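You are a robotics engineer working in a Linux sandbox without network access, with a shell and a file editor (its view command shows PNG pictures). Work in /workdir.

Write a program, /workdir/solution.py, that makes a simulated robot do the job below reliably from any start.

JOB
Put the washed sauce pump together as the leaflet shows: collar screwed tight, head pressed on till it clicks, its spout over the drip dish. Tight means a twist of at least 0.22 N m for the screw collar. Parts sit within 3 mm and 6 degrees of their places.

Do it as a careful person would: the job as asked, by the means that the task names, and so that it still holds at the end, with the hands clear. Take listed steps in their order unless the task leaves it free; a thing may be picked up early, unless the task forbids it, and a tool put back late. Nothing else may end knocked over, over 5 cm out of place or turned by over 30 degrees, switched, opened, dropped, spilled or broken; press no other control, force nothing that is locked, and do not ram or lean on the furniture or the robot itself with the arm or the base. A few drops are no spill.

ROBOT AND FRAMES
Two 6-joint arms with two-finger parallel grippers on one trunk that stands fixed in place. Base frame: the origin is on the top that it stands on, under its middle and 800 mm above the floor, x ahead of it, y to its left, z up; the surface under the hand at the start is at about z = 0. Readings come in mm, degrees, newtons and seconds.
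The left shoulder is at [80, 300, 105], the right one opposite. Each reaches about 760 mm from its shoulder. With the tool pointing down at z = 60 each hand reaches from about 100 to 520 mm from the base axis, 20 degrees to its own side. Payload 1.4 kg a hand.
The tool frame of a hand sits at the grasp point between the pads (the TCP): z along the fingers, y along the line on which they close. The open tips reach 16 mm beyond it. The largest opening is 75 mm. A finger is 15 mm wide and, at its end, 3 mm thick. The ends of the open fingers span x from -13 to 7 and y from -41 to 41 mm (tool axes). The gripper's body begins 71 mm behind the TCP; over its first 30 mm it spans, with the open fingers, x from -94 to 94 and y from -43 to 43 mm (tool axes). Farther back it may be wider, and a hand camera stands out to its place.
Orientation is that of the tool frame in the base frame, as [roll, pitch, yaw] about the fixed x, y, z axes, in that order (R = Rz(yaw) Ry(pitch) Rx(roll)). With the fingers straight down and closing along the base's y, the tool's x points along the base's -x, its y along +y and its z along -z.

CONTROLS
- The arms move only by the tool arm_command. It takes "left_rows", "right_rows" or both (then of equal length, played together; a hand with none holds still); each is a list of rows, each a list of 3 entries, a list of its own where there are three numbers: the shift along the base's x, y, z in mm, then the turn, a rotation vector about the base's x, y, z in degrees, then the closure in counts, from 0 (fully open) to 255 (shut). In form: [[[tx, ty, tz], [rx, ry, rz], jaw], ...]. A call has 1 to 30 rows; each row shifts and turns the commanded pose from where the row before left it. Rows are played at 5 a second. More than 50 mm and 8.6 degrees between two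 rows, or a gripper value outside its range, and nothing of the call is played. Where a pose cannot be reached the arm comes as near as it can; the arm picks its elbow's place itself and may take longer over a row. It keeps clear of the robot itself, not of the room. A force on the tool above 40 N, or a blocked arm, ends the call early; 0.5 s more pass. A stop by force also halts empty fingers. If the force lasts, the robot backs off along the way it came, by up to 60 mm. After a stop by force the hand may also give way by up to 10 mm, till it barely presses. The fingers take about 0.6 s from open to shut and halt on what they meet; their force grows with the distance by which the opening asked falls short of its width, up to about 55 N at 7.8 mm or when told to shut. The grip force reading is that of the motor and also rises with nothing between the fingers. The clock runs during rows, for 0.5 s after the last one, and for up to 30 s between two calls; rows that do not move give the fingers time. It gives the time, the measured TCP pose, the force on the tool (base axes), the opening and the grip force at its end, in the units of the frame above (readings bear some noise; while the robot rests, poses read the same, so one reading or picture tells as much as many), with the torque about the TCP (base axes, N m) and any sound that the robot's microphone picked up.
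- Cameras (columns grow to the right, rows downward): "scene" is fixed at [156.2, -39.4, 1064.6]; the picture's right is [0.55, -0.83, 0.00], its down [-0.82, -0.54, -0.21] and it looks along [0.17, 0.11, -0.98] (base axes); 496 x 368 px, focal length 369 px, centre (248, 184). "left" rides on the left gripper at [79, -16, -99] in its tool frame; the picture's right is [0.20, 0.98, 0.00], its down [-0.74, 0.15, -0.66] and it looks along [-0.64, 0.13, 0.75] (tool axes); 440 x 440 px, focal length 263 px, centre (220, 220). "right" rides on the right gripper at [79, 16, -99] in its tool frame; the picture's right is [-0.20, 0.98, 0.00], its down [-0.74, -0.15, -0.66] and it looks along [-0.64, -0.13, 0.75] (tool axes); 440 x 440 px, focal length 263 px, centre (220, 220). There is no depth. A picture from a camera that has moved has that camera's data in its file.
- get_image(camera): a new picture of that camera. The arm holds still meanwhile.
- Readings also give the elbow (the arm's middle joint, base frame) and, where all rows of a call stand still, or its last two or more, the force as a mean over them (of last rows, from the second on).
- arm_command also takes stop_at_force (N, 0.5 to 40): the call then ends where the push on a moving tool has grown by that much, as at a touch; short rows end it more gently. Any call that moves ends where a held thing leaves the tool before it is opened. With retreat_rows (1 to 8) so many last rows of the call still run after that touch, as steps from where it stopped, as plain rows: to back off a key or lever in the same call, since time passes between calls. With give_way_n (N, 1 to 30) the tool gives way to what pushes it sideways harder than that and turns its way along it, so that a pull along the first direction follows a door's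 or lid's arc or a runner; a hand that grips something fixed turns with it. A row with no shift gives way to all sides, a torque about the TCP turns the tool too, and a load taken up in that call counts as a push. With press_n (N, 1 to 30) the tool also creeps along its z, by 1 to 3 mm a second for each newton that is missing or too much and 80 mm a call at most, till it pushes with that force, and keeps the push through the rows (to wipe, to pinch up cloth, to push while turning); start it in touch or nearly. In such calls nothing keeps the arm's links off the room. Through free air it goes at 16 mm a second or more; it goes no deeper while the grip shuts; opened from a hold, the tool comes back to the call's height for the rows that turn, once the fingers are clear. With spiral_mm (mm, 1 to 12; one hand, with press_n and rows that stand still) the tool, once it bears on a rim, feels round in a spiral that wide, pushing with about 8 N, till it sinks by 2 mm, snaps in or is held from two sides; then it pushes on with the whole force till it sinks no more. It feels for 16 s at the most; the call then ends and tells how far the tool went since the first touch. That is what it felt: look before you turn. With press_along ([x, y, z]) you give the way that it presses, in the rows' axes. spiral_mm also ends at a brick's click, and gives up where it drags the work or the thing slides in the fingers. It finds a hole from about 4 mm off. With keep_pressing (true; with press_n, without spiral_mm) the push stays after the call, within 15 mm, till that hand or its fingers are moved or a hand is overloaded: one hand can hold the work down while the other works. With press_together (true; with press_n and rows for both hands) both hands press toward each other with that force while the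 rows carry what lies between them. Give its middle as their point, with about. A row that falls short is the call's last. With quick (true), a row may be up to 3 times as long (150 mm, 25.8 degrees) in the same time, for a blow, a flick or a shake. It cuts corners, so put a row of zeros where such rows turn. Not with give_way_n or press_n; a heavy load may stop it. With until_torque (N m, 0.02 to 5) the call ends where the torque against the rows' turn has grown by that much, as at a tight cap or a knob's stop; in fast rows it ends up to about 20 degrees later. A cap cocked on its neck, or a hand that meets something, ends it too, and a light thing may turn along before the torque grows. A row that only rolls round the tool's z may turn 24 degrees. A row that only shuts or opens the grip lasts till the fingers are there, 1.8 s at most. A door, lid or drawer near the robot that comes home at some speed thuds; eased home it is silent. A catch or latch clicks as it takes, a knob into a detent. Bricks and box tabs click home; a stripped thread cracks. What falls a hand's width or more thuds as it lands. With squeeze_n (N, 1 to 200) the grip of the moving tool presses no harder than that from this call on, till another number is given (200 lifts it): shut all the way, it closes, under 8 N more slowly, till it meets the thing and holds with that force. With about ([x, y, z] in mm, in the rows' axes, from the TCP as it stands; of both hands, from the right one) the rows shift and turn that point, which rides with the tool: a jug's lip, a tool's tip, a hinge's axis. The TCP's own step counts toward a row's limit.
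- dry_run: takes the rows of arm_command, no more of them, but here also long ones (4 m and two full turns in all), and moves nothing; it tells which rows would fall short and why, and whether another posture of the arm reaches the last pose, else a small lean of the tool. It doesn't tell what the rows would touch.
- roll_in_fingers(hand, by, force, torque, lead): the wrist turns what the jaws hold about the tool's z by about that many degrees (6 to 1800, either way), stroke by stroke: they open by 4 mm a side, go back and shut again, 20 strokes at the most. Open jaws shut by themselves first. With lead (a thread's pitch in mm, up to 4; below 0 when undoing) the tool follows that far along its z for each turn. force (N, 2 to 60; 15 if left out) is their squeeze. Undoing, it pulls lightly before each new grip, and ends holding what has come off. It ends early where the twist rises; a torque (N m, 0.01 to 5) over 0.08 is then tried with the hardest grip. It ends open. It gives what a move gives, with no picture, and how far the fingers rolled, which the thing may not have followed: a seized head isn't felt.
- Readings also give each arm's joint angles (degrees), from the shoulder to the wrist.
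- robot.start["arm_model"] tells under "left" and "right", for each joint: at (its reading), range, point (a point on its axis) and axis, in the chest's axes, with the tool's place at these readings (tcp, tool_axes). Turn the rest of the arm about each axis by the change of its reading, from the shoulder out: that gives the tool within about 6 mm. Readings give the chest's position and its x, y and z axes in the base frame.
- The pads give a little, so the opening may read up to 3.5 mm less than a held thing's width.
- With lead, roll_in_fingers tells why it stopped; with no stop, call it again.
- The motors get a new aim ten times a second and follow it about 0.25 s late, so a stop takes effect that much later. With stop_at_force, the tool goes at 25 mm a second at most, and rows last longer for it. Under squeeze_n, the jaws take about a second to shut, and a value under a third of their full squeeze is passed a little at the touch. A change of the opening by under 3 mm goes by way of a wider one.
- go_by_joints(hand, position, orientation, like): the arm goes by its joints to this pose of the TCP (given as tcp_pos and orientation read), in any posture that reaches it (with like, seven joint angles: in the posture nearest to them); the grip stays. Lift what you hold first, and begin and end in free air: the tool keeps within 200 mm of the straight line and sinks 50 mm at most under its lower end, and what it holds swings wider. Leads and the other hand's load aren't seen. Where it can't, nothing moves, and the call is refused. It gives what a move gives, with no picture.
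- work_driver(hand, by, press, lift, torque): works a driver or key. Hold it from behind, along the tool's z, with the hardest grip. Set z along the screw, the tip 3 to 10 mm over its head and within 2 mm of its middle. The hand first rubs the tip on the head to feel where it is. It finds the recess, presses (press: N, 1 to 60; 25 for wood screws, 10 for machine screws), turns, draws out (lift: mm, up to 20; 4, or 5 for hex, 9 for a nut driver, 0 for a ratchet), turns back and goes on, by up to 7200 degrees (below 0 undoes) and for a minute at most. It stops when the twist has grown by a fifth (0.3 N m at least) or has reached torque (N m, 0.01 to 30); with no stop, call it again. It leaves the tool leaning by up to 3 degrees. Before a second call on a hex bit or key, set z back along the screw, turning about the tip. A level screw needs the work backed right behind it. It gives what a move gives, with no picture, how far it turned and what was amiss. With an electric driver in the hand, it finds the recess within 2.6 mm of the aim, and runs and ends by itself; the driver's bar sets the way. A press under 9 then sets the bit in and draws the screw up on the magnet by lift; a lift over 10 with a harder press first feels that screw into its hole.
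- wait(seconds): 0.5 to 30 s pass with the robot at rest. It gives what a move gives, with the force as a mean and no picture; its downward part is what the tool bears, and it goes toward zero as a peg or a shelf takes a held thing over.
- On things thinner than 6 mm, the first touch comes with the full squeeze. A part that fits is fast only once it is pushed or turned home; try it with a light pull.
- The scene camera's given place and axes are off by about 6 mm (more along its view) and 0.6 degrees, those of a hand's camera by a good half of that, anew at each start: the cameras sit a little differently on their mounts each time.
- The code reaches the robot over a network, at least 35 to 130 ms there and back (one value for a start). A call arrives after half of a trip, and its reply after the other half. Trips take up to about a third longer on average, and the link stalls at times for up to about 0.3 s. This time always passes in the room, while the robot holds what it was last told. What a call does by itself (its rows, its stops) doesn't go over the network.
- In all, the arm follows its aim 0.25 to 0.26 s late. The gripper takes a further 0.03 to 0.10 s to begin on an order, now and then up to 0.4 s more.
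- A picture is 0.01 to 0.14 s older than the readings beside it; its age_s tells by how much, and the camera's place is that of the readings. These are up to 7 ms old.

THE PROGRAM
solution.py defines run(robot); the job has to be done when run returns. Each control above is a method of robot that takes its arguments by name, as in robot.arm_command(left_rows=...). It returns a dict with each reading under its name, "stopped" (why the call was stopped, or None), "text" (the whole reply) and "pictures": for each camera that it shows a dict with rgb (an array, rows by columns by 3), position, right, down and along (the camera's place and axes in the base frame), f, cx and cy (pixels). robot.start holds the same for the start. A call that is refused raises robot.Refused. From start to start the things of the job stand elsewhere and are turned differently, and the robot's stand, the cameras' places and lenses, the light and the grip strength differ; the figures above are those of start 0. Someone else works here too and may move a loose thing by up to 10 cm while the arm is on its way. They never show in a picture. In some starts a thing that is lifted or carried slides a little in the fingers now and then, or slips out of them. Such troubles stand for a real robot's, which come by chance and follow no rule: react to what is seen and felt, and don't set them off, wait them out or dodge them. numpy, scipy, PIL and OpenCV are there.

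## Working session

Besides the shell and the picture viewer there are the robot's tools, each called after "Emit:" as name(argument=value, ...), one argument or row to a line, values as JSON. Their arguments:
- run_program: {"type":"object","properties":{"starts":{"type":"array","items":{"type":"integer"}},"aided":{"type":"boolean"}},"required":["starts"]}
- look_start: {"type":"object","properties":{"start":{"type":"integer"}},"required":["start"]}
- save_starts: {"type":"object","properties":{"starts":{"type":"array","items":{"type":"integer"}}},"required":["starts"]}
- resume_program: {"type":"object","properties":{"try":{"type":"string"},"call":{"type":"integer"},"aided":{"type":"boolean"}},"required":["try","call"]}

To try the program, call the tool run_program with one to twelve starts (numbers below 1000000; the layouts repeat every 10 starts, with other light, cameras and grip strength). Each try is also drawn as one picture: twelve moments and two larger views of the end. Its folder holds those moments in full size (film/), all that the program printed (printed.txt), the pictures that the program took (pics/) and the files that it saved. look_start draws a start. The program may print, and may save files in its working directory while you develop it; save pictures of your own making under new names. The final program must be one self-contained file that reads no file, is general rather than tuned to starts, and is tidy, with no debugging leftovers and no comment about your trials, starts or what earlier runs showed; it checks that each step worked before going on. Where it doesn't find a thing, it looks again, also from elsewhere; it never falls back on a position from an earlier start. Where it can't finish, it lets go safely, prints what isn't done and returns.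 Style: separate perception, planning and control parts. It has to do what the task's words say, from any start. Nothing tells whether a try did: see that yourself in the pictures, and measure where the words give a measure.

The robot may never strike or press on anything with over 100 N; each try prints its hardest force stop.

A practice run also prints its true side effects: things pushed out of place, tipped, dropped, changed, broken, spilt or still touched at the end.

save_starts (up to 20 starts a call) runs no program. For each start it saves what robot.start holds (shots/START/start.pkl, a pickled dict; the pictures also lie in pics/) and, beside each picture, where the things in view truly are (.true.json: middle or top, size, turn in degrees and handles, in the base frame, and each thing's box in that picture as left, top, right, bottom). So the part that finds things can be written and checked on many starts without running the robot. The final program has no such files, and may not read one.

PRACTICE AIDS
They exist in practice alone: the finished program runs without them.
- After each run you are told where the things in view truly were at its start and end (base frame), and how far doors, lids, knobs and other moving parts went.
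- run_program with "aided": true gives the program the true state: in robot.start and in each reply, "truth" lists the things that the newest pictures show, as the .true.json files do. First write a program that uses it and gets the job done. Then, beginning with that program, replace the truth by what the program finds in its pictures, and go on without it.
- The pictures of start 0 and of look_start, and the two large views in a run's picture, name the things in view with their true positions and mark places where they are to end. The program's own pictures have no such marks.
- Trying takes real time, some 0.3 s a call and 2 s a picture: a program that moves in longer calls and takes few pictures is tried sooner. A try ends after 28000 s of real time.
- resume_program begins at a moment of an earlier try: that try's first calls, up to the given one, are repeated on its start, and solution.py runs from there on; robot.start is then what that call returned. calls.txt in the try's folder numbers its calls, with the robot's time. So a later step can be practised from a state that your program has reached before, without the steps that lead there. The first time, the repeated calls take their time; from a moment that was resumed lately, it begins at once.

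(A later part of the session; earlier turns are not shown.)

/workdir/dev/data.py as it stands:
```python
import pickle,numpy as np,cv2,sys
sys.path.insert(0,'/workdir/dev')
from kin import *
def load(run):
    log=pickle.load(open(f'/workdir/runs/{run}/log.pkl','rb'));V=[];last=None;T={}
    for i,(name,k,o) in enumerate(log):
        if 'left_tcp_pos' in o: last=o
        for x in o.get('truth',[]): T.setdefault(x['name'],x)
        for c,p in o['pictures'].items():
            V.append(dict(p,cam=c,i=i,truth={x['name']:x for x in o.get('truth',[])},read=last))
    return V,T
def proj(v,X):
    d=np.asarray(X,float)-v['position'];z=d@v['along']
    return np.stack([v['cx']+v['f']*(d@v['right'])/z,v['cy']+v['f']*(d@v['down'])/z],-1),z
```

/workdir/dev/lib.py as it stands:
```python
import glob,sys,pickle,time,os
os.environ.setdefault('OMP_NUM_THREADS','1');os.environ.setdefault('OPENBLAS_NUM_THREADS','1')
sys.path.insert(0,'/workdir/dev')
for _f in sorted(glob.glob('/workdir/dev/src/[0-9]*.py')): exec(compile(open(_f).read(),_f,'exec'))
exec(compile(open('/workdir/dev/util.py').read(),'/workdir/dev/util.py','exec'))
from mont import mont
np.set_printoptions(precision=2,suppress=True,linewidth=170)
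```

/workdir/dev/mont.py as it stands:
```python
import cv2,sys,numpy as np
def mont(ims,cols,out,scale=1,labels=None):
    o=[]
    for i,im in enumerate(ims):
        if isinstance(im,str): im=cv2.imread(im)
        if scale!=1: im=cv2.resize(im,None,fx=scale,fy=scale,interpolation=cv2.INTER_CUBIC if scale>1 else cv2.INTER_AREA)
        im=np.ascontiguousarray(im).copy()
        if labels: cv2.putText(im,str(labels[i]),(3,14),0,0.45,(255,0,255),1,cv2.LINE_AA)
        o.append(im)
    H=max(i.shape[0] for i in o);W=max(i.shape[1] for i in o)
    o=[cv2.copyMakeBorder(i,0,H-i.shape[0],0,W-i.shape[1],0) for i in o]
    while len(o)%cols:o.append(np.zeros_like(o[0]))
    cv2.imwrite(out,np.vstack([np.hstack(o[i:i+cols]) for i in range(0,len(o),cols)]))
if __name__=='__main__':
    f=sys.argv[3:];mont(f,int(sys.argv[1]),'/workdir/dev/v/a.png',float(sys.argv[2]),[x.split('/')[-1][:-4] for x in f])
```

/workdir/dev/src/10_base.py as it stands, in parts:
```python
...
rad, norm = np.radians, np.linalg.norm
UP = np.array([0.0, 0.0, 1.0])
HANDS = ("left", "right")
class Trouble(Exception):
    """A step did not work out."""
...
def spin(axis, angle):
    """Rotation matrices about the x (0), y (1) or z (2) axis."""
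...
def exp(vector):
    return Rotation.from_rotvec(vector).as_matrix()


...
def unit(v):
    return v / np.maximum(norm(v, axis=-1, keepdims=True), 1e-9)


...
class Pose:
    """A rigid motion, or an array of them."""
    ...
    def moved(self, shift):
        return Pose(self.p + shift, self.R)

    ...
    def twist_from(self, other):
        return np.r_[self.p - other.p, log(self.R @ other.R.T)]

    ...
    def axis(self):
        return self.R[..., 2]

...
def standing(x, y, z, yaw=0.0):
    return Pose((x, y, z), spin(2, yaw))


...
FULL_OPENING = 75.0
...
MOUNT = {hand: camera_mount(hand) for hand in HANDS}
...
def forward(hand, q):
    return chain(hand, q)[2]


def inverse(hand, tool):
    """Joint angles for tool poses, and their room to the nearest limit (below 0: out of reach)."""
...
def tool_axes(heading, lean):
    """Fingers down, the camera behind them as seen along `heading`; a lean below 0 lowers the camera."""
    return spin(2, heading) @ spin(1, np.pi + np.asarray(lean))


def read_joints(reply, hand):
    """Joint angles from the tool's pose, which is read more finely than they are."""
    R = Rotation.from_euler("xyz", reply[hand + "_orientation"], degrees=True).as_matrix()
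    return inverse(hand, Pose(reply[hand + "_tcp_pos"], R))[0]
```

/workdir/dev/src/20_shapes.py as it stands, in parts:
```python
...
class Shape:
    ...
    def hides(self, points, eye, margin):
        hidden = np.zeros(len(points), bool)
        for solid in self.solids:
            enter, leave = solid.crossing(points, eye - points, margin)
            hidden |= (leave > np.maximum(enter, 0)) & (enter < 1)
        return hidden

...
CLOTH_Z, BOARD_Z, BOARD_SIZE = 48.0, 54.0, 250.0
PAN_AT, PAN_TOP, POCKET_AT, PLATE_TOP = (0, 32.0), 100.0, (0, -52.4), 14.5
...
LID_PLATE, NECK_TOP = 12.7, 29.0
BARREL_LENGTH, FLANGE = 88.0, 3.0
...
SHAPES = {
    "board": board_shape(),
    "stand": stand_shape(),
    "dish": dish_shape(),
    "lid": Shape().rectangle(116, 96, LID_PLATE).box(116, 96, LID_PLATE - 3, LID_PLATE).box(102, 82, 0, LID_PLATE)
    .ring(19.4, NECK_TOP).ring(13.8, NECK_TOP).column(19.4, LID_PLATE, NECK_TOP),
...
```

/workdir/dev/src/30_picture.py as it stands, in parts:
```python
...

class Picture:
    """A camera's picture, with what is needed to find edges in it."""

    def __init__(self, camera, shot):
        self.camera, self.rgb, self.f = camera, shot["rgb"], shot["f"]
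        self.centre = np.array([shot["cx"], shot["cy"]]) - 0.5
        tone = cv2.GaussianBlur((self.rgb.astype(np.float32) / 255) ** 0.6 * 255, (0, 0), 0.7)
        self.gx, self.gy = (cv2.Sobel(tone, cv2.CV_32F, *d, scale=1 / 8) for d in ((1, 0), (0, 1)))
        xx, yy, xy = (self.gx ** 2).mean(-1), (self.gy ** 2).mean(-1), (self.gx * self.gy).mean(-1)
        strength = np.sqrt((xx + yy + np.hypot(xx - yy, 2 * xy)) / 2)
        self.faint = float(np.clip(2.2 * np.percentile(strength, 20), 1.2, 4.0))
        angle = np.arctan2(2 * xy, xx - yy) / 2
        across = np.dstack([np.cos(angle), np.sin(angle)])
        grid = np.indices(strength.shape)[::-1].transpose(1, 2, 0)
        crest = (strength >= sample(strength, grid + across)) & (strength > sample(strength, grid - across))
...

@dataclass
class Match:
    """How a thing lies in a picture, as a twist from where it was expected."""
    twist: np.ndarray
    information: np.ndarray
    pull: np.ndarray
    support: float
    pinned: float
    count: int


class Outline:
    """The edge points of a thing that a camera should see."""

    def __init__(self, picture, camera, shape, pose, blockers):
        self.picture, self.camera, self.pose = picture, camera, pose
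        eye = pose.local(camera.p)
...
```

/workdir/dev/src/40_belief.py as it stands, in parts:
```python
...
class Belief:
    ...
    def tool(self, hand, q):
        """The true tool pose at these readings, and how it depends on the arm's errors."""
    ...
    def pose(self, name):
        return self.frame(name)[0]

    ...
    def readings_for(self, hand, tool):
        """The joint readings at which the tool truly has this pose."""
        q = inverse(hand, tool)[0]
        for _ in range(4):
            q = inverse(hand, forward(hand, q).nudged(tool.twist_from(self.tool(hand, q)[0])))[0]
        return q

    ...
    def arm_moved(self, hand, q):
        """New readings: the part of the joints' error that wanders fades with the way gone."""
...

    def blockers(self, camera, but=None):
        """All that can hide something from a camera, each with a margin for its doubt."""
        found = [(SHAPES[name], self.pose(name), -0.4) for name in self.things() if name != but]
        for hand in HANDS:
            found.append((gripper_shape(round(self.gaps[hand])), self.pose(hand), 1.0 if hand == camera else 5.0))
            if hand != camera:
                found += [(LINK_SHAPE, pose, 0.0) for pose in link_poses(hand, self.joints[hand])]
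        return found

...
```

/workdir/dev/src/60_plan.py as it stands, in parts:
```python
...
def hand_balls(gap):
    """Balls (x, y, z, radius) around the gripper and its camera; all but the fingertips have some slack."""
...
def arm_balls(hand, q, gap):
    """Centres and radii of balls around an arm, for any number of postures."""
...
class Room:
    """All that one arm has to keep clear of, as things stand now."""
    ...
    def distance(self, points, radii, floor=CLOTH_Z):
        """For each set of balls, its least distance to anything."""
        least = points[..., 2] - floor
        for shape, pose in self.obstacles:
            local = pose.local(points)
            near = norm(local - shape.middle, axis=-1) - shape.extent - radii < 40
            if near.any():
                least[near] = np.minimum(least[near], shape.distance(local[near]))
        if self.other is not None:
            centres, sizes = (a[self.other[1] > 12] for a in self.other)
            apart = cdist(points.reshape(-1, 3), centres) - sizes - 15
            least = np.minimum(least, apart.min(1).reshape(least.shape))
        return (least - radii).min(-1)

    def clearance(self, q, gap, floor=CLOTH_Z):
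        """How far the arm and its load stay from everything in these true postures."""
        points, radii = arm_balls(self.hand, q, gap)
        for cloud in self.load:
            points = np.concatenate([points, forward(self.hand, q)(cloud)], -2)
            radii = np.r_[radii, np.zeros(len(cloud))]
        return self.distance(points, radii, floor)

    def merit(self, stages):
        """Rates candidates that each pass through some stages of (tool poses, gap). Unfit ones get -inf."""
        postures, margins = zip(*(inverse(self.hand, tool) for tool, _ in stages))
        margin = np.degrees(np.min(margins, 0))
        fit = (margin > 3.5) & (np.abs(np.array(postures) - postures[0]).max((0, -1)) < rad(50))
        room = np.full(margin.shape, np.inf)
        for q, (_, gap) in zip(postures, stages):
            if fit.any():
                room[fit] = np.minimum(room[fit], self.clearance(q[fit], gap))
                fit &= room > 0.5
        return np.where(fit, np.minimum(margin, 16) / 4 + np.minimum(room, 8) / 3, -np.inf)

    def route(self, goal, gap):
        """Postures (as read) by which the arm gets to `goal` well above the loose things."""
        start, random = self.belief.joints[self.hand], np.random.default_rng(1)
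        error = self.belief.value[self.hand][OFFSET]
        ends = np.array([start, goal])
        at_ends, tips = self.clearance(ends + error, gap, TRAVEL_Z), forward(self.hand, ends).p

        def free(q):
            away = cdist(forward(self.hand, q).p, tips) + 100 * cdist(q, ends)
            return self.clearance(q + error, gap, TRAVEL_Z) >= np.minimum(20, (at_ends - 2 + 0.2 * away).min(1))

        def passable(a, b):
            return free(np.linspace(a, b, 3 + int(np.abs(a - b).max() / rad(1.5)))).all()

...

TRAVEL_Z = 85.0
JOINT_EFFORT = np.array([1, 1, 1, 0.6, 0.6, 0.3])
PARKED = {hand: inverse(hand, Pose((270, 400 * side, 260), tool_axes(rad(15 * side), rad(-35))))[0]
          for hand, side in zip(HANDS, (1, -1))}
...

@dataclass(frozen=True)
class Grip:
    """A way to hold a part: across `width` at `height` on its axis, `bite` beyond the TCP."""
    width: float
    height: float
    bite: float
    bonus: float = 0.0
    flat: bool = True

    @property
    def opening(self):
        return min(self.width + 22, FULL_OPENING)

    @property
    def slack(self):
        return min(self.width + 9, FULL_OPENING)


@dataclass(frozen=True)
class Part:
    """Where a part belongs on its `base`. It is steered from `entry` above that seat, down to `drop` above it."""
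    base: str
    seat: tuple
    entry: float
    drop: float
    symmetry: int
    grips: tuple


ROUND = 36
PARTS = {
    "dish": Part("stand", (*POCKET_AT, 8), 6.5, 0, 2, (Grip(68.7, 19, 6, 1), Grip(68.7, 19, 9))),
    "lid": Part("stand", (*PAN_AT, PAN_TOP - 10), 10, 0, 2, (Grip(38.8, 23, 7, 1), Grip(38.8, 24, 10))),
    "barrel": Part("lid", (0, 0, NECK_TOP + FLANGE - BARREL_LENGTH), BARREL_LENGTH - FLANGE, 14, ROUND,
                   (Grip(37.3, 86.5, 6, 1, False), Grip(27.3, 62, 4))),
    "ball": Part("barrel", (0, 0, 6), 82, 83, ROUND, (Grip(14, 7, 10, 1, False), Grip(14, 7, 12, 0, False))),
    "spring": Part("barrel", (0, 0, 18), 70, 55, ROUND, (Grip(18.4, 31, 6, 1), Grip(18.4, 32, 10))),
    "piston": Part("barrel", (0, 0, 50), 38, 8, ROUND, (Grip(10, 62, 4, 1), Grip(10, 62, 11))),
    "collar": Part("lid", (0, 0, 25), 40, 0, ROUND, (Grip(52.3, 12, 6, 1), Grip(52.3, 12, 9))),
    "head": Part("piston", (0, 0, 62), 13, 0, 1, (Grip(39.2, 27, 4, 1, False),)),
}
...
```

Emit:
run_program(
  starts=[3,15],
  aided=true,
)

```text
start 3: the program ran to its end; ended at 381 s after 153 calls; force stops 0; side effects: none; picture: runs/006_start3/film.png
truly, at the start (base frame, mm): sauce pump stand middle [355.0, -119.0, 98.0], turned -25.0 degrees; pump lid middle [456.0, 228.0, 68.0], turned -107.0 degrees; pump barrel middle [433.0, 106.0, 98.0], turned 75.0 degrees; valve ball middle [269.0, 38.0, 61.0], turned 54.0 degrees; return spring middle [269.0, 78.0, 74.0], turned 25.0 degrees; piston middle [494.0, -11.0, 86.0], turned -76.0 degrees; drip dish middle [269.0, 268.0, 64.0], turned 73.0 degrees; screw collar middle [365.0, 118.0, 64.0], turned -2.0 degrees; pump head middle [329.0, 222.0, 80.0], turned -6.0 degrees; bun bottom middle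 [371.0, -317.0, 28.0]; tongs middle [507.0, 389.0, 63.0], turned -2.0 degrees; dial middle [290.0, 400.0, 96.0], turned to 0.0 degrees (shut 0.0, open 355.0); kitchen timer middle [290.0, 400.0, 65.0], turned -65.0 degrees; bun bottom middle [268.0, -318.0, 28.0]; pump drying board middle [344.0, 155.0, 66.0], turned -96.0 degrees; tomato slice middle [395.0, -430.0, 22.0]
truly, at the end (base frame, mm): sauce pump stand middle [355.0, -119.0, 98.0], turned -25.0 degrees; pump lid middle [456.0, 228.0, 68.0], turned -107.0 degrees; pump barrel middle [433.0, 106.0, 98.0], turned 75.0 degrees; valve ball middle [269.0, 38.0, 61.0], turned 54.0 degrees; return spring middle [269.0, 78.0, 74.0], turned 25.0 degrees; piston middle [494.0, -11.0, 86.0], turned -76.0 degrees; drip dish middle [269.0, 268.0, 64.0], turned 73.0 degrees; screw collar middle [365.0, 118.0, 64.0], turned -2.0 degrees; pump head middle [329.0, 222.0, 80.0], turned -6.0 degrees; dial middle [290.0, 400.0, 96.0], turned to 0.0 degrees (shut 0.0, open 355.0); kitchen timer middle [290.0, 400.0, 65.0], turned -65.0 degrees; bun bottom middle [268.0, -318.0, 28.0]; bun bottom middle [371.0, -317.0, 28.0]; bamboo board middle [326.0, -480.0, 10.0], turned -85.0 degrees; tomato slice middle [395.0, -430.0, 22.0]; lettuce leaf middle [287.0, -546.0, 21.0], its own corners [[262.0, -495.0, 19.0], [236.0, -579.0, 21.0], [327.0, -574.0, 27.0], [326.0, -499.0, 23.0]], 100% lying open
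truly, parts that move: dial turns from 0 (shut) to 355 (open) degrees: 0 at the start, 0 to 0 on the way, 0 at the end; drip tray slides from 0 (shut) to 85 (open) mm: 0 at the start, 0 to 0 on the way, 0 at the end

start 15: the program ran to its end; ended at 382 s after 153 calls; force stops 0; side effects: none; picture: runs/006_start15/film.png
truly, at the start (base frame, mm): sauce pump stand middle [325.0, -211.0, 96.0], turned -27.0 degrees; pump lid middle [410.0, 145.0, 69.0], turned -90.0 degrees; pump barrel middle [496.0, -133.0, 92.0], turned -111.0 degrees; valve ball middle [263.0, -67.0, 55.0], turned 144.0 degrees; return spring middle [354.0, 255.0, 68.0], turned 176.0 degrees; piston middle [509.0, -68.0, 86.0], turned 45.0 degrees; drip dish middle [271.0, 264.0, 58.0], turned 4.0 degrees; screw collar middle [232.0, 60.0, 64.0], turned -91.0 degrees; pump head middle [283.0, 149.0, 68.0], turned 100.0 degrees; bun bottom middle [371.0, -367.0, 28.0]; dial middle [290.0, 350.0, 96.0], turned to 0.0 degrees (shut 0.0, open 355.0); tongs middle [507.0, 339.0, 63.0], turned -2.0 degrees; kitchen timer middle [290.0, 350.0, 65.0], turned -65.0 degrees; bun bottom middle [268.0, -368.0, 28.0]; tomato slice middle [395.0, -480.0, 22.0]; pump drying board middle [342.0, 90.0, 66.0], turned -90.0 degrees
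truly, at the end (base frame, mm): sauce pump stand middle [325.0, -211.0, 96.0], turned -27.0 degrees; pump lid middle [410.0, 145.0, 69.0], turned -90.0 degrees; pump barrel middle [496.0, -133.0, 92.0], turned -111.0 degrees; valve ball middle [263.0, -67.0, 55.0], turned 144.0 degrees; return spring middle [354.0, 255.0, 68.0], turned 176.0 degrees; piston middle [509.0, -68.0, 86.0], turned 45.0 degrees; drip dish middle [271.0, 264.0, 58.0], turned 4.0 degrees; screw collar middle [232.0, 60.0, 64.0], turned -91.0 degrees; pump head middle [283.0, 149.0, 68.0], turned 100.0 degrees; dial middle [290.0, 350.0, 96.0], turned to 0.0 degrees (shut 0.0, open 355.0); kitchen timer middle [290.0, 350.0, 65.0], turned -65.0 degrees; bun bottom middle [268.0, -368.0, 28.0]; tomato slice middle [260.0, -494.0, 22.0]; bun bottom middle [371.0, -367.0, 28.0]; tomato slice middle [395.0, -480.0, 22.0]; bamboo board middle [326.0, -530.0, 10.0], turned -85.0 degrees
truly, parts that move: dial turns from 0 (shut) to 355 (open) degrees: 0 at the start, 0 to 0 on the way, 0 at the end
```

```bash
cd /workdir/dev; cat > t.py <<'E'
from lib import *
for run in('006_start3','006_start15'):
    out=pickle.load(open(f'../runs/{run}/exp.pkl','rb'));E={};k=0;lag={h:[] for h in HANDS};prev={}
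    for h,tag,want,aim,now,F,Tq in out:
        if want is not None:
            e=forward(h,now).twist_from(forward(h,want));E.setdefault(tag,[]).append(e[:3])
            if tag in('plain','far'):lag[h].append(np.where(abs(now-prev[h])>rad(1),np.degrees(aim-now)*np.sign(now-prev[h]),np.nan))
        prev[h]=now
    print(run)
    for t,e in E.items():
        e=np.array(e)
        if t in('far','settle'):print('  %-8s'%t,'rms',np.sqrt((e**2).mean(0)),'max',norm(e,axis=1).max().round(1), 'within-spot sd',e.reshape(5,-1,3).std(1).mean(0))
        else: e=e.reshape(-1,3,3);print('  %-8s'%t,'lateral rms',np.sqrt((e[...,:2]**2).sum(-1).mean(0)),'max',norm(e[...,:2],axis=-1).max(0),'z',e[...,2].mean(0))
    for h in HANDS:print(h,np.nanmean(lag[h],0),np.nanstd(lag[h],0))
    print(np.array([np.degrees(n-a) for h,t,w,a,n,F,Tq in out if t=='settle'])[::3])
E
python3 t.py 2>&1 | grep -v -i warn
```

```text
006_start3
  far      rms [1.11 1.4  3.66] max 5.8 within-spot sd [0. 0. 0.]
  settle   rms [0.74 1.1  3.17] max 5.6 within-spot sd [0.51 0.46 0.6 ]
  plain    lateral rms [0.43 1.   1.11] max [0.71 2.   1.44] z [ 0.38 -0.56 -0.54]
  ff       lateral rms [1.37 1.16 1.92] max [1.78 1.84 3.2 ] z [-0.16 -0.02  0.12]
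  wig1     lateral rms [0.83 0.88 1.28] max [1.49 1.3  1.65] z [-0.06 -0.44 -0.1 ]
  wig.7    lateral rms [0.94 0.91 0.59] max [1.63 1.22 0.92] z [-0.36 -0.92 -0.22]
  wig1.4   lateral rms [1.03 0.92 1.29] max [1.39 1.36 2.27] z [0.06 0.68 0.4 ]
  ffwig    lateral rms [1.38 1.19 1.52] max [1.93 1.79 2.51] z [-0.9  -0.36  0.7 ]
  wig2row  lateral rms [0.86 1.13 0.96] max [1.14 1.8  1.6 ] z [0.42 0.4  0.68]
left [0.21 0.33 0.23 0.31 0.48 0.13] [0.14 0.3  0.47 0.19 0.   0.  ]
right [ 0.12  0.29 -0.31 -0.38 -0.37 -0.24] [0.27 0.7  1.84 1.28 0.11 0.22]
[[ 0.18 -0.47  1.57 -1.1  -0.16  0.23]
 [ 0.13 -0.81  1.93 -1.32 -0.27  0.1 ]
 [-0.01 -0.72  1.76 -1.24 -0.3  -0.01]
 [-0.13 -1.35  2.69 -1.84 -0.02 -0.1 ]
 [ 0.05 -0.55  1.85 -1.41 -0.42  0.05]
 [ 0.47 -0.36  1.02 -0.4  -0.51  0.4 ]
 [ 0.15 -0.41  1.43 -0.85 -0.39  0.27]
 [-0.13  0.    0.04 -0.05  0.32 -0.2 ]
 [ 0.12  0.1   0.14  0.06 -0.05 -0.07]
 [ 0.21  0.11 -0.05  0.05 -0.1   0.19]
 [ 0.27 -0.12  0.07  0.35 -0.12 -0.1 ]
 [ 0.46  0.26 -0.68  0.62 -0.33  0.28]]
006_start15
  far      rms [1.34 1.62 2.81] max 5.3 within-spot sd [0. 0. 0.]
  settle   rms [0.84 1.42 2.94] max 5.4 within-spot sd [0.64 0.54 1.05]
  plain    lateral rms [1.11 0.69 1.25] max [2.21 1.03 1.57] z [1.88 0.14 0.74]
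  ff       lateral rms [1.91 1.33 1.76] max [2.52 2.12 2.56] z [-1.8  -1.34 -0.12]
  wig1     lateral rms [1.24 1.26 1.04] max [2.12 1.63 1.53] z [-1.26 -1.04 -0.44]
  wig.7    lateral rms [0.91 0.71 0.83] max [1.6  1.   1.12] z [-1.38 -1.18 -1.08]
  wig1.4   lateral rms [1.12 0.79 1.23] max [1.5  1.08 1.63] z [-0.7  -0.22 -0.32]
  ffwig    lateral rms [1.1  1.06 1.46] max [1.77 1.44 1.98] z [ 0.36 -0.26  0.22]
  wig2row  lateral rms [1.21 1.14 1.63] max [1.78 1.63 2.38] z [-0.08 -0.18 -0.2 ]
left [ 0.18  0.24  0.18  0.24 -0.08  0.19] [0.16 0.24 0.3  0.26 0.   0.  ]
right [ 0.05  0.17 -0.44 -0.36 -0.04  0.14] [0.13 0.54 1.45 0.98 0.15 0.26]
[[ 0.17 -0.78  1.97 -1.29 -0.    0.14]
 [-0.25 -0.6   1.66 -1.16  0.1  -0.29]
 [-0.38 -0.37  1.3  -0.93 -0.02 -0.4 ]
 [-0.06 -0.91  2.21 -1.4  -0.17 -0.05]
 [-0.18 -0.84  1.75 -1.02 -0.06 -0.07]
 [-0.25 -0.06  0.53 -0.35 -0.33 -0.1 ]
 [-0.07 -0.22  0.91 -0.69 -0.34 -0.06]
 [ 0.12  0.14  0.02 -0.05 -0.06  0.1 ]
 [ 0.11 -0.08  0.01 -0.03 -0.11  0.01]
 [ 0.03 -0.08  0.04  0.15 -0.12  0.03]
 [ 0.1  -0.27  0.03  0.04 -0.1   0.  ]
 [ 0.36 -0.67  1.03 -0.36 -0.37  0.2 ]]
```

```bash
cd /workdir; ls -la --time-style=full-iso runs/006_start3 runs/006_start15 | cut -c30-; head -20 runs/006_start3/calls.txt; cat runs/006_start3/printed.txt
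```

```text
4096 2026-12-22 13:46:27.008498150 +0000 .
4096 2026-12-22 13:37:59.308473878 +0000 ..
3521 1970-01-01 00:00:00.000000000 +0000 calls.txt
3554 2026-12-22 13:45:59.225820688 +0000 exp.pkl
4096 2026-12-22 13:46:26.952498147 +0000 film
0022 1970-01-01 00:00:00.000000000 +0000 film.png
4096 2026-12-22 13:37:59.891877396 +0000 pics
   0 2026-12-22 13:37:59.867558860 +0000 printed.txt
0505 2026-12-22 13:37:59.313309764 +0000 solution.py



4096 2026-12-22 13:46:09.132497295 +0000 .
4096 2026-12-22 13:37:59.308473878 +0000 ..
3521 1970-01-01 00:00:00.000000000 +0000 calls.txt
3554 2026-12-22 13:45:41.552495977 +0000 exp.pkl
4096 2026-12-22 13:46:09.076497292 +0000 film
1951 1970-01-01 00:00:00.000000000 +0000 film.png
4096 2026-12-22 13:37:57.803031664 +0000 pics
   0 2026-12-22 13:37:57.786240179 +0000 printed.txt
0505 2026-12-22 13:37:57.196878980 +0000 solution.py
1 1.4 s arm_command
2 5.1 s arm_command
3 6.5 s arm_command
4 10.1 s arm_command
5 14.7 s arm_command
6 17.2 s arm_command
7 19.0 s arm_command
8 20.8 s arm_command
9 22.6 s arm_command
10 25.7 s arm_command
11 27.5 s arm_command
12 29.3 s arm_command
13 31.1 s arm_command
14 34.2 s arm_command
15 36.7 s arm_command
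16 39.1 s arm_command
17 41.5 s arm_command
18 44.6 s arm_command
19 47.0 s arm_command
20 49.4 s arm_command
```

```bash
cd /workdir/dev
python3 - <<'E'
p='src/60_plan.py';s=open(p).read()
s=s.replace('''        """For each set of balls, its least distance to anything."""''','''        """For each ball, its least distance to anything."""''').replace("        return (least - radii).min(-1)\n","        return least - radii\n")
s=s.replace('''    def clearance(self, q, gap, floor=CLOTH_Z):
        """How far the arm and its load stay from everything in these true postures."""
''','''    def distances(self, q, gap, floor=CLOTH_Z):
        """How far the balls of the arm and its load stay from everything in these true postures."""
''').replace('''        return self.distance(points, radii, floor)
''','''        return self.distance(points, radii, floor)

    def clearance(self, q, gap, floor=CLOTH_Z):
        return self.distances(q, gap, floor).min(-1)
''')
s=s.replace('''        room = np.full(margin.shape, np.inf)
        for q, (_, gap) in zip(postures, stages):
            if fit.any():
                room[fit] = np.minimum(room[fit], self.clearance(q[fit], gap))
                fit &= room > 0.5
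        return np.where(fit, np.minimum(margin, 16) / 4 + np.minimum(room, 8) / 3, -np.inf)
''','''        tips, body = np.full(margin.shape, 3.0), np.full(margin.shape, 12.0)
        for q, (_, gap) in zip(postures, stages):
            if fit.any():
                distances = self.distances(q[fit], gap)
                tips[fit] = np.minimum(tips[fit], distances[:, :FINGERTIP_BALLS].min(1))
                body[fit] = np.minimum(body[fit], distances[:, FINGERTIP_BALLS:].min(1))
                fit &= np.minimum(tips, body) > 0.5
        return np.where(fit, np.minimum(margin, 14) / 4 + tips / 3 + body / 4, -np.inf)
''').replace("def route(self, goal, gap):","def route(self, goal, gap, floor):").replace("self.clearance(ends + error, gap, TRAVEL_Z)","self.clearance(ends + error, gap, floor)").replace("self.clearance(q + error, gap, TRAVEL_Z)","self.clearance(q + error, gap, floor)")
s=s.replace("TRAVEL_Z = 85.0","FINGERTIP_BALLS = 18\nTRAVEL_Z, SURVEY_Z = 85.0, 150.0")
a=s.index("@dataclass(frozen=True)\nclass Grip")
s=s[:a]+'''@dataclass(frozen=True)
class Grip:
    """A way to hold a part: across `width` at `height` on its axis, `bite` beyond the TCP.

    `flat` tells that the pads square the part up; `across` limits the headings by their cosine.
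    """
    width: float
    height: float
    bite: float
    bonus: float = 0.0
    flat: bool = True
    across: tuple = (0.0, 1.0)
    pad_x: float = -3.0

    @property
    def opening(self):
        return min(self.width + 22, FULL_OPENING)


@dataclass(frozen=True)
class Part:
    """Where a part belongs on its base. It first meets the base `entry` above that seat and is let go `drop` above."""
    base: str
    seat: tuple
    entry: float
    drop: float
    symmetry: int
    grips: tuple


ROUND = 36
PARTS = {
    "dish": Part("stand", (*POCKET_AT, 8), 6.5, 0, 2,
                 (Grip(68.7, 19, 7, 1, across=(0, 0.01)), Grip(68.7, 19, 10, across=(0, 0.01)),
                  Grip(48.5, 19, 7, 1, across=(0.999, 1)))),
    "lid": Part("stand", (*PAN_AT, PAN_TOP - 10), 10, 0, 2, (Grip(38.8, 23, 8, 1), Grip(38.8, 24, 10))),
    "barrel": Part("lid", (0, 0, NECK_TOP + FLANGE - BARREL_LENGTH), BARREL_LENGTH - FLANGE, 14, ROUND,
                   (Grip(37.3, 86.5, 6, 1, False), Grip(27.3, 68, 6))),
    "ball": Part("barrel", (0, 0, 6), 82, 83, ROUND,
                 (Grip(14, 7, 11, 1, False, pad_x=-1), Grip(14, 7, 12, 0, False, pad_x=1))),
    "spring": Part("barrel", (0, 0, 18), 70, 55, ROUND, (Grip(18.4, 31, 6, 1), Grip(18.4, 32, 10))),
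    "piston": Part("barrel", (0, 0, 50), 38, 4, ROUND, (Grip(10, 62, 4, 1), Grip(10, 62, 11))),
    "collar": Part("lid", (0, 0, 25), 40, 0, ROUND, (Grip(52.3, 12, 6, 1), Grip(52.3, 12, 9))),
    "head": Part("piston", (0, 0, 62), 13, 0, 1, (Grip(39.2, 27, 4, 1, False, (0, 0.7)),
                                                  Grip(39.2, 27, 4, 0, False, (0.7, 1)))),
}
HEADINGS = rad(np.arange(ROUND) * 360 / ROUND)
LEANS = rad([20, 10, 0, -10, -17, -24, -30, -36, -43, -50, -60, -70, -80, -90, 35, 50, 65, 80, 90])
HOVER, STAND_OFF, LIFT = 7.0, 55.0, 45.0


@dataclass
class Grasp:
    merit: float = -np.inf
    hand: str = None
    grip: Grip = None
    tool: Pose = None


def grasp_poses(grip):
    """Tool poses in the part's frame, by lean and heading."""
    R = tool_axes(HEADINGS[None], LEANS[:, None])
    return Pose(grip.height * UP - R @ (grip.pad_x, 0, grip.bite), R)


@lru_cache(maxsize=None)
def grasp_merits(name, grip):
    """Rates the grasps on the part alone: the hand must not touch it but with the pads."""
    balls = hand_balls(round(grip.width + 3))
    fit = (SHAPES[name].distance(grasp_poses(grip)(balls[:, :3])) - balls[:, 3]).min(-1) > -0.5
    fit &= (grip.across[0] <= np.abs(np.cos(HEADINGS))) & (np.abs(np.cos(HEADINGS)) <= grip.across[1])
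    return np.where(fit, grip.bonus - 4 * (LEANS[:, None] - rad(-10)) ** 2, -np.inf)


def backed(tool, distance):
    return tool.moved(-distance * tool.axis)


def pick_merits(room, name, pose, grip):
    """Rates the grasps on a part that lies at `pose`, by lean and heading."""
    tools = pose @ grasp_poses(grip)
    stages = [(backed(tools, d), grip.opening) for d in (0, 15, 35, STAND_OFF)]
    stages += [(tools.moved(h * UP), grip.width) for h in (LIFT / 2, LIFT)]
    level = np.abs(tools.R[..., 2, 1]) < (0.26 if pose.axis[2] > 0.7 else 0.12)
    return np.where(level, room.merit(stages) + grasp_merits(name, grip), -np.inf)


def place_merits(room, grip, tools, axis, entry, drop):
    """Rates tool poses that have the part on its seat."""
    last = tools.moved(drop * axis)
    stages = [(tools.moved(h * axis), grip.width) for h in (drop, (drop + entry) / 2, entry + HOVER + 12)]
    return room.merit(stages + [(backed(last, d), grip.opening) for d in (0, 15, 35)])


def seat_merits(room, name, grip):
    """Rates the grasps by how well they let the part be put on its seat."""
    part = PARTS[name]
    seat = room.belief.pose(part.base) @ Pose(part.seat)
    merits = place_merits(room, grip, seat @ grasp_poses(grip), seat.axis, part.entry, part.drop)
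    return np.max([np.roll(merits, shift, 1) for shift in range(0, ROUND, ROUND // part.symmetry)], 0)


def best_grasp(merits):
    """The best of the ratings, which are given by (hand, grip)."""
    hand, grip = max(merits, key=lambda key: merits[key].max())
    choice = np.unravel_index(merits[hand, grip].argmax(), merits[hand, grip].shape)
    return Grasp(merits[hand, grip][choice], hand, grip, grasp_poses(grip)[choice])


def surface_under(belief, points):
    """The height of the board or the cloth under the points; None across an edge."""
    board = belief.pose("board")
    beyond = np.abs(board.local(points)[:, :2]).max(1) - BOARD_SIZE / 2
    if (beyond < -1).all():
        return BOARD_Z
    on_cloth = (beyond > 1) & (points[:, 0] > board.p[0] - 125) & (np.abs(points[:, 1] - board.p[1]) < 300)
    return CLOTH_Z if on_cloth.all() else None


def free_spots(belief, name):
    """Places between the arms where the part can be set down, each with the turns that fit there."""
    room, board, spots = Room(belief, "left", [name], other_arm=False), belief.pose("board").p, []
    cloud = SHAPES[name].cloud * (1.15, 1.15, 0)
    for x in np.arange(-100, 130, 20):
        for y in np.arange(-220, 120, 20):
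            turned = standing(board[0] + x, board[1] + y, 0) @ Pose(np.zeros((ROUND, 3)), spin(2, HEADINGS))
            points = turned(cloud)
            z = surface_under(belief, turned(cloud[norm(cloud, axis=1) < 50]).reshape(-1, 3))
            if z is not None:
                clear = room.distance(points + (BOARD_Z + 5) * UP, np.zeros(len(cloud)), 0).min(1) > 4.5
                clear &= room.distance(points + (BOARD_Z + 22) * UP, np.zeros(len(cloud)), 0).min(1) > 15
                if clear.any():
                    spots.append((turned[0].moved(z * UP), clear))
    spots.sort(key=lambda spot: norm(spot[0].p[:2] - (340, 30)) - spot[1].sum())
    return spots[:24:3]


def plan_transfer(belief, name, handicap):
    """A grasp that takes the part to its seat or, failing that, to a spot (also returned) from where one does."""
    rooms = {hand: Room(belief, hand, [name], other_arm=False) for hand in HANDS}
    ways = [(hand, grip) for hand in HANDS for grip in PARTS[name].grips]
    picking = {way: pick_merits(rooms[way[0]], name, belief.pose(name), way[1]) - handicap for way in ways}
    seating = {way: seat_merits(rooms[way[0]], name, way[1]) for way in ways}
    best = best_grasp({way: picking[way] + seating[way] for way in ways})
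    if best.merit > 9:
        return best, None
    merit, goal = best.merit + 3, None
    for spot, clear in free_spots(belief, name):
        there = {way: pick_merits(rooms[way[0]], name, spot, way[1]) for way in ways}
        for turn in np.flatnonzero(clear):
            first, second = (best_grasp({way: other[way] + np.roll(there[way], -turn, 1) for way in ways})
                             for other in (picking, seating))
            both = min(first.merit + 3, second.merit) + 0.1 * (first.merit + second.merit - 26)
            if both > merit:
                merit, best, goal = both, first, spot @ Pose(R=spin(2, HEADINGS[turn]))
    if not np.isfinite(best.merit):
        raise Trouble(f"neither hand can take the {name} to its place")
    return best, goal


def view_poses(hand, targets, distances, random):
    """Random tool poses whose camera has the targets in the free part of its picture."""
    count = len(targets)
    R = tool_axes(random.uniform(-np.pi, np.pi, count), random.uniform(rad(-60), rad(50), count)) @ \\
        spin(0, random.normal(0, 0.2, count))
    sight = unit(np.c_[random.uniform(-0.3, 0.3, count), random.uniform(-0.5, -0.25, count), np.ones(count)])
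    away = -(R @ MOUNT[hand].R @ sight[..., None])[..., 0]
    tools = Pose(targets + distances[:, None] * away - R @ MOUNT[hand].p, R)
    q, margin = inverse(hand, tools)
    fit = margin > rad(7)
    return tools[fit], q[fit], away[fit], distances[fit]


def plan_view(belief, hand, target, prefer, keep_off=(), sees_past=()):
    """Readings at which the hand's camera sees `target`. `prefer` rates the directions to look from."""
    random, count = np.random.default_rng(2), 20000
    tools, q, away, distance = view_poses(hand, np.tile(target, (count, 1)), random.uniform(130, 330, count), random)
    merit = prefer(away) - distance / 100 - 0.3 * norm((q - belief.joints[hand]) * JOINT_EFFORT, axis=1)
    order = np.argsort(-merit)[:700]
    for i in order[Room(belief, hand).clearance(q[order], FULL_OPENING, TRAVEL_Z) > 22]:
        points, radii = arm_balls(hand, q[i], FULL_OPENING)
        eye = target + distance[i] * away[i]
        if all((cdist(points, centres) - radii[:, None] - sizes).min() > 40 for centres, sizes in keep_off) and \\
                not any(shape.hides(at.local(target[None]), at.local(eye), 1.0)[0] for shape, at in sees_past):
            return belief.readings_for(hand, tools[i])
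    return None


def plan_survey(belief, cells, count, floor, seed):
    """Postures, by hand, from which the cameras together see the cells best."""
    random, views = np.random.default_rng(seed), []
    for hand in HANDS:
        tools, q, _, _ = view_poses(hand, random.choice(cells, 9000), random.uniform(170, 320, 9000), random)
        for i in np.flatnonzero(Room(belief, hand, other_arm=False).clearance(q[:900], FULL_OPENING, floor) > 22):
            camera = tools[i] @ MOUNT[hand]
            local, rays = camera.local(cells), camera.p - cells
            x, y = local[:, :2].T / np.maximum(local[:, 2], 1)
            free = (np.abs(x) < 0.78) & (y > -0.78) & ((y < -0.2) | ((np.abs(x) < 0.2) & (y < 0.35)))
            free &= ~SHAPES["stand"].hides(belief.pose("stand").local(cells), belief.pose("stand").local(camera.p), 0)
            views.append((hand, q[i], free * unit(rays)[:, 2] ** 1.5 * np.exp(-(norm(rays, axis=1) / 400) ** 2)))
    need, chosen = np.ones(len(cells)), {hand: [] for hand in HANDS}
    for _ in range(count if views else 0):
        hand, q, quality = max(views, key=lambda view: view[2] @ need)
        need = need * (1 - quality) ** 2.5
        chosen[hand].append(q)
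    return chosen
'''
open(p,'w').write(s)

p='src/30_picture.py';s=open(p).read()
s=s.replace('''class Picture:
    """A camera's picture, with what is needed to find edges in it."""

    def __init__(self, camera, shot):
        self.camera, self.rgb, self.f = camera, shot["rgb"], shot["f"]
        self.centre = np.array([shot["cx"], shot["cy"]]) - 0.5
''','''@dataclass
class Shot:
    """A picture as it came, with the arms' readings at the time."""
    camera: str
    data: dict
    joints: dict
    gaps: dict


class Picture:
    """A camera's picture, with what is needed to find edges in it."""

    def __init__(self, camera, data):
        self.camera, self.rgb, self.f = camera, data["rgb"], data["f"]
        self.centre = np.array([data["cx"], data["cy"]]) - 0.5
''')
open(p,'w').write(s)

p='src/40_belief.py';s=open(p).read()
s=s.replace('''    def blockers(self''','''    def read(self, joints, gaps):
        for hand in HANDS:
            self.arm_moved(hand, joints[hand])
        self.gaps = dict(gaps)

    def blockers(self''')
open(p,'w').write(s)
E
cat > src/70_control.py <<'E'


# =====================================================================================
# Control: rows for the arms
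# =====================================================================================

STICTION = rad([0.33, 0.5, -0.55, 0.5, 0.35, 0.33])
SETTLING = np.outer([0.8, -0.65, 0.5, -0.4, 0.3, -0.2, 0.1, 0], rad([0.7, 1, -1, 1, 1, 1]))


class Stopped(Trouble):
    """The robot ended a move early."""


def eased(count):
    """Shares of the way for about `count` rows that start and end gently."""
    steps = np.r_[0.5, np.ones(max(int(np.ceil(count - 1.2)), 0)), 0.5, 0.2]
    return np.cumsum(steps) / steps.sum()


def trembling(postures):
    """The postures with a small tremor, which keeps the joints from sticking."""
    postures = np.vstack([postures, postures[-1], postures[-1], postures[-1]])
    sizes = 0.7 * (-1.0) ** np.arange(len(postures))
    sizes[-2:] *= (0.8, 0)
    return postures + np.outer(sizes, STICTION)


class Arms:
    """Moves the arms and keeps the belief's readings up to date."""

    def __init__(self, robot, belief):
        self.robot, self.belief, self.reply = robot, belief, robot.start
        self.aim, self.opening = dict(belief.joints), dict.fromkeys(HANDS, FULL_OPENING)

    def take(self, reply):
        self.reply = reply
        self.belief.read({hand: read_joints(reply, hand) for hand in HANDS},
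                         {hand: reply[hand + "_finger_gap"] for hand in HANDS})

    def shoot(self, camera):
        data = self.robot.get_image(camera=camera)["pictures"][camera]
        return Shot(camera, data, dict(self.belief.joints), dict(self.belief.gaps))

    def play(self, hand, postures, openings=None, **options):
        """Sends the postures as rows. Raises Stopped if the robot ends them early."""
        poses = forward(hand, np.vstack([self.aim[hand], postures]))
        openings = np.broadcast_to(self.opening[hand] if openings is None else openings, len(postures))
        steps = [poses[i + 1].twist_from(poses[i]) for i in range(len(postures))]
        rows = [[step[:3].tolist(), np.degrees(step[3:]).tolist(), round(255 * (1 - opening / FULL_OPENING))]
                for step, opening in zip(steps, openings)]
        self.opening[hand] = float(openings[-1])
        for first in range(0, len(rows), 30):
            self.take(self.robot.arm_command(**{hand + "_rows": rows[first:first + 30]}, **options))
            if self.reply["stopped"]:
                self.rest(hand)
                raise Stopped(self.reply["stopped"])
        self.aim[hand] = np.array(postures[-1])

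    def rest(self, hand):
        """Takes the posture that the arm has come to as the one that it was told."""
        self.aim[hand] = self.belief.joints[hand]

    def settle(self, hand, postures, openings=None):
        """Plays the postures and ends with a fading shake, which brings the joints to where they are told."""
        self.play(hand, np.vstack([postures, postures[-1] + SETTLING]), openings)
        self.rest(hand)

    def travel(self, hand, goal, opening=None, floor=TRAVEL_Z, precise=False):
        """Goes to the readings `goal` by a free way."""
        postures = [self.aim[hand]]
        for q in Room(self.belief, hand).route(goal, max(self.belief.gaps[hand], opening or 0), floor):
            poses = forward(hand, np.linspace(postures[-1], q, 11))
            steps = np.array([poses[i + 1].twist_from(poses[i]) for i in range(10)])
            count = 10 * max(norm(steps[:, :3], axis=1).max() / 36, norm(steps[:, 3:], axis=1).max() / rad(8),
                             np.abs(q - postures[-1]).max() / rad(80))
            postures += list(postures[-1] + np.outer(eased(count), q - postures[-1]))
        if precise:
            self.settle(hand, np.array(postures[1:]), opening)
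        else:
            self.play(hand, np.array(postures[1:] + [goal]), opening)

    def line(self, hand, tool, step):
        """Postures along the straight way to a true tool pose."""
        start = forward(hand, self.aim[hand])
        twist = forward(hand, self.belief.readings_for(hand, tool)).twist_from(start)
        shares = eased(max(norm(twist[:3]) / step, norm(twist[3:]) / rad(min(step, 6))))
        postures, margins = inverse(hand, Pose(start.p + np.outer(shares, twist[:3]),
                                               exp(np.outer(shares, twist[3:])) @ start.R))
        if margins.min() < rad(-2):
            raise Trouble(f"the {hand} hand cannot reach there")
        return postures

    def glide(self, hand, tool, step=10.0):
        self.play(hand, self.line(hand, tool, step))

    def steer(self, hand, tool):
        """Goes straight to a pose in free air, as exactly as may be."""
        self.settle(hand, self.line(hand, tool, 10.0))

    def creep(self, hand, tool, step=2.5):
        """Goes slowly and straight, near things or in touch with them."""
        self.play(hand, trembling(self.line(hand, tool, step)))

    def correct(self, hand, tool, axes=np.eye(3)):
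        """Creeps on by what the tool is still off a pose, along the given axes only."""
        error = tool.p - self.belief.pose(hand).p
        self.creep(hand, self.told(hand).moved(axes @ error))

    def told(self, hand):
        """The true tool pose that the arm is aiming at."""
        return self.belief.tool(hand, self.aim[hand])[0]

    def jaws(self, hand, *openings, **options):
        self.play(hand, np.tile(self.aim[hand], (len(openings), 1)), np.clip(openings, 0, FULL_OPENING), **options)

    def park(self, hand, floor=TRAVEL_Z):
        if np.abs(self.aim[hand] - PARKED[hand]).max() > rad(3):
            self.travel(hand, PARKED[hand], floor=floor)
E
cat stiff.py | head -40; python3 stiff.py 2>&1 | tail
```

```text
import sys;sys.path.insert(0,'dev')
from data import *
np.set_printoptions(precision=2,suppress=True,linewidth=170)
def frames(hand,q):
    R=rz(q[0]);P=[BASE[hand]];A=[np.array([0,0,1.])];p=BASE[hand]+R@[20,0,0];P.append(p);A.append(R[:,1])
    R=R@ry(q[1]);p=p+R@[0,0,264];P.append(p);A.append(R[:,1])
    R=R@ry(q[2]);p=p+R@[245,0,60];P.append(p);A.append(R[:,1])
    R=R@ry(q[3]);p=p+R@[74,0,0];P.append(p);A.append(R[:,2]);R=R@rz(q[4]);P.append(p);A.append(R[:,0])
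    return np.array(P),np.array(A)
if __name__=='__main__':
 for run in('004_start8','004_start3'):
  log=pickle.load(open(f'runs/{run}/log.pkl','rb'))
  for h in BASE:
    o=log[0][2];p=np.array(o[h+'_tcp_pos']);R=Rot.from_euler('xyz',o[h+'_orientation'],degrees=True).as_matrix();E=[];Tq=[];M=[]
    for name,k,o in log[1:]:
        if h+'_rows' not in k: continue
        qs=[ik(h,p,R)[0]]
        for t,w,j in k[h+'_rows']: p=p+t;R=Rot.from_rotvec(w,degrees=True).as_matrix()@R;qs.append(ik(h,p,R)[0])
        q=toq(h,o[h+'_joint angles']);P,A=frames(h,q)
        tau=(A*(np.cross(np.array(o[h+'_tcp_pos'])-P,o[h+'_wrist_force'])/1000+o[h+'_wrist_torque'])).sum(1)
        E.append(np.degrees(q-qs[-1]));Tq.append(tau);M.append(np.degrees(qs[-1]-qs[-2]))
    E,Tq,M=map(np.array,(E,Tq,M));print(run,h)
    for j in range(6):
        a=np.polyfit(np.radians(E[:,j]),Tq[:,j],1);print('  j',j,'kp',a.round(2),'corr',np.corrcoef(E[:,j],Tq[:,j])[0,1].round(2),'err when +',np.percentile(E[M[:,j]>.1,j],[10,50,90]),'when -',np.percentile(E[M[:,j]<-.1,j],[10,50,90]),'tau sd',Tq[:,j].std().round(2))
Traceback (most recent call last):
  File "/workdir/dev/stiff.py", line 12, in <module>
    log=pickle.load(open(f'runs/{run}/log.pkl','rb'))
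                    ~~~~^^^^^^^^^^^^^^^^^^^^^^^^^^^^
FileNotFoundError: [Errno 2] No such file or directory: 'runs/004_start8/log.pkl'
```

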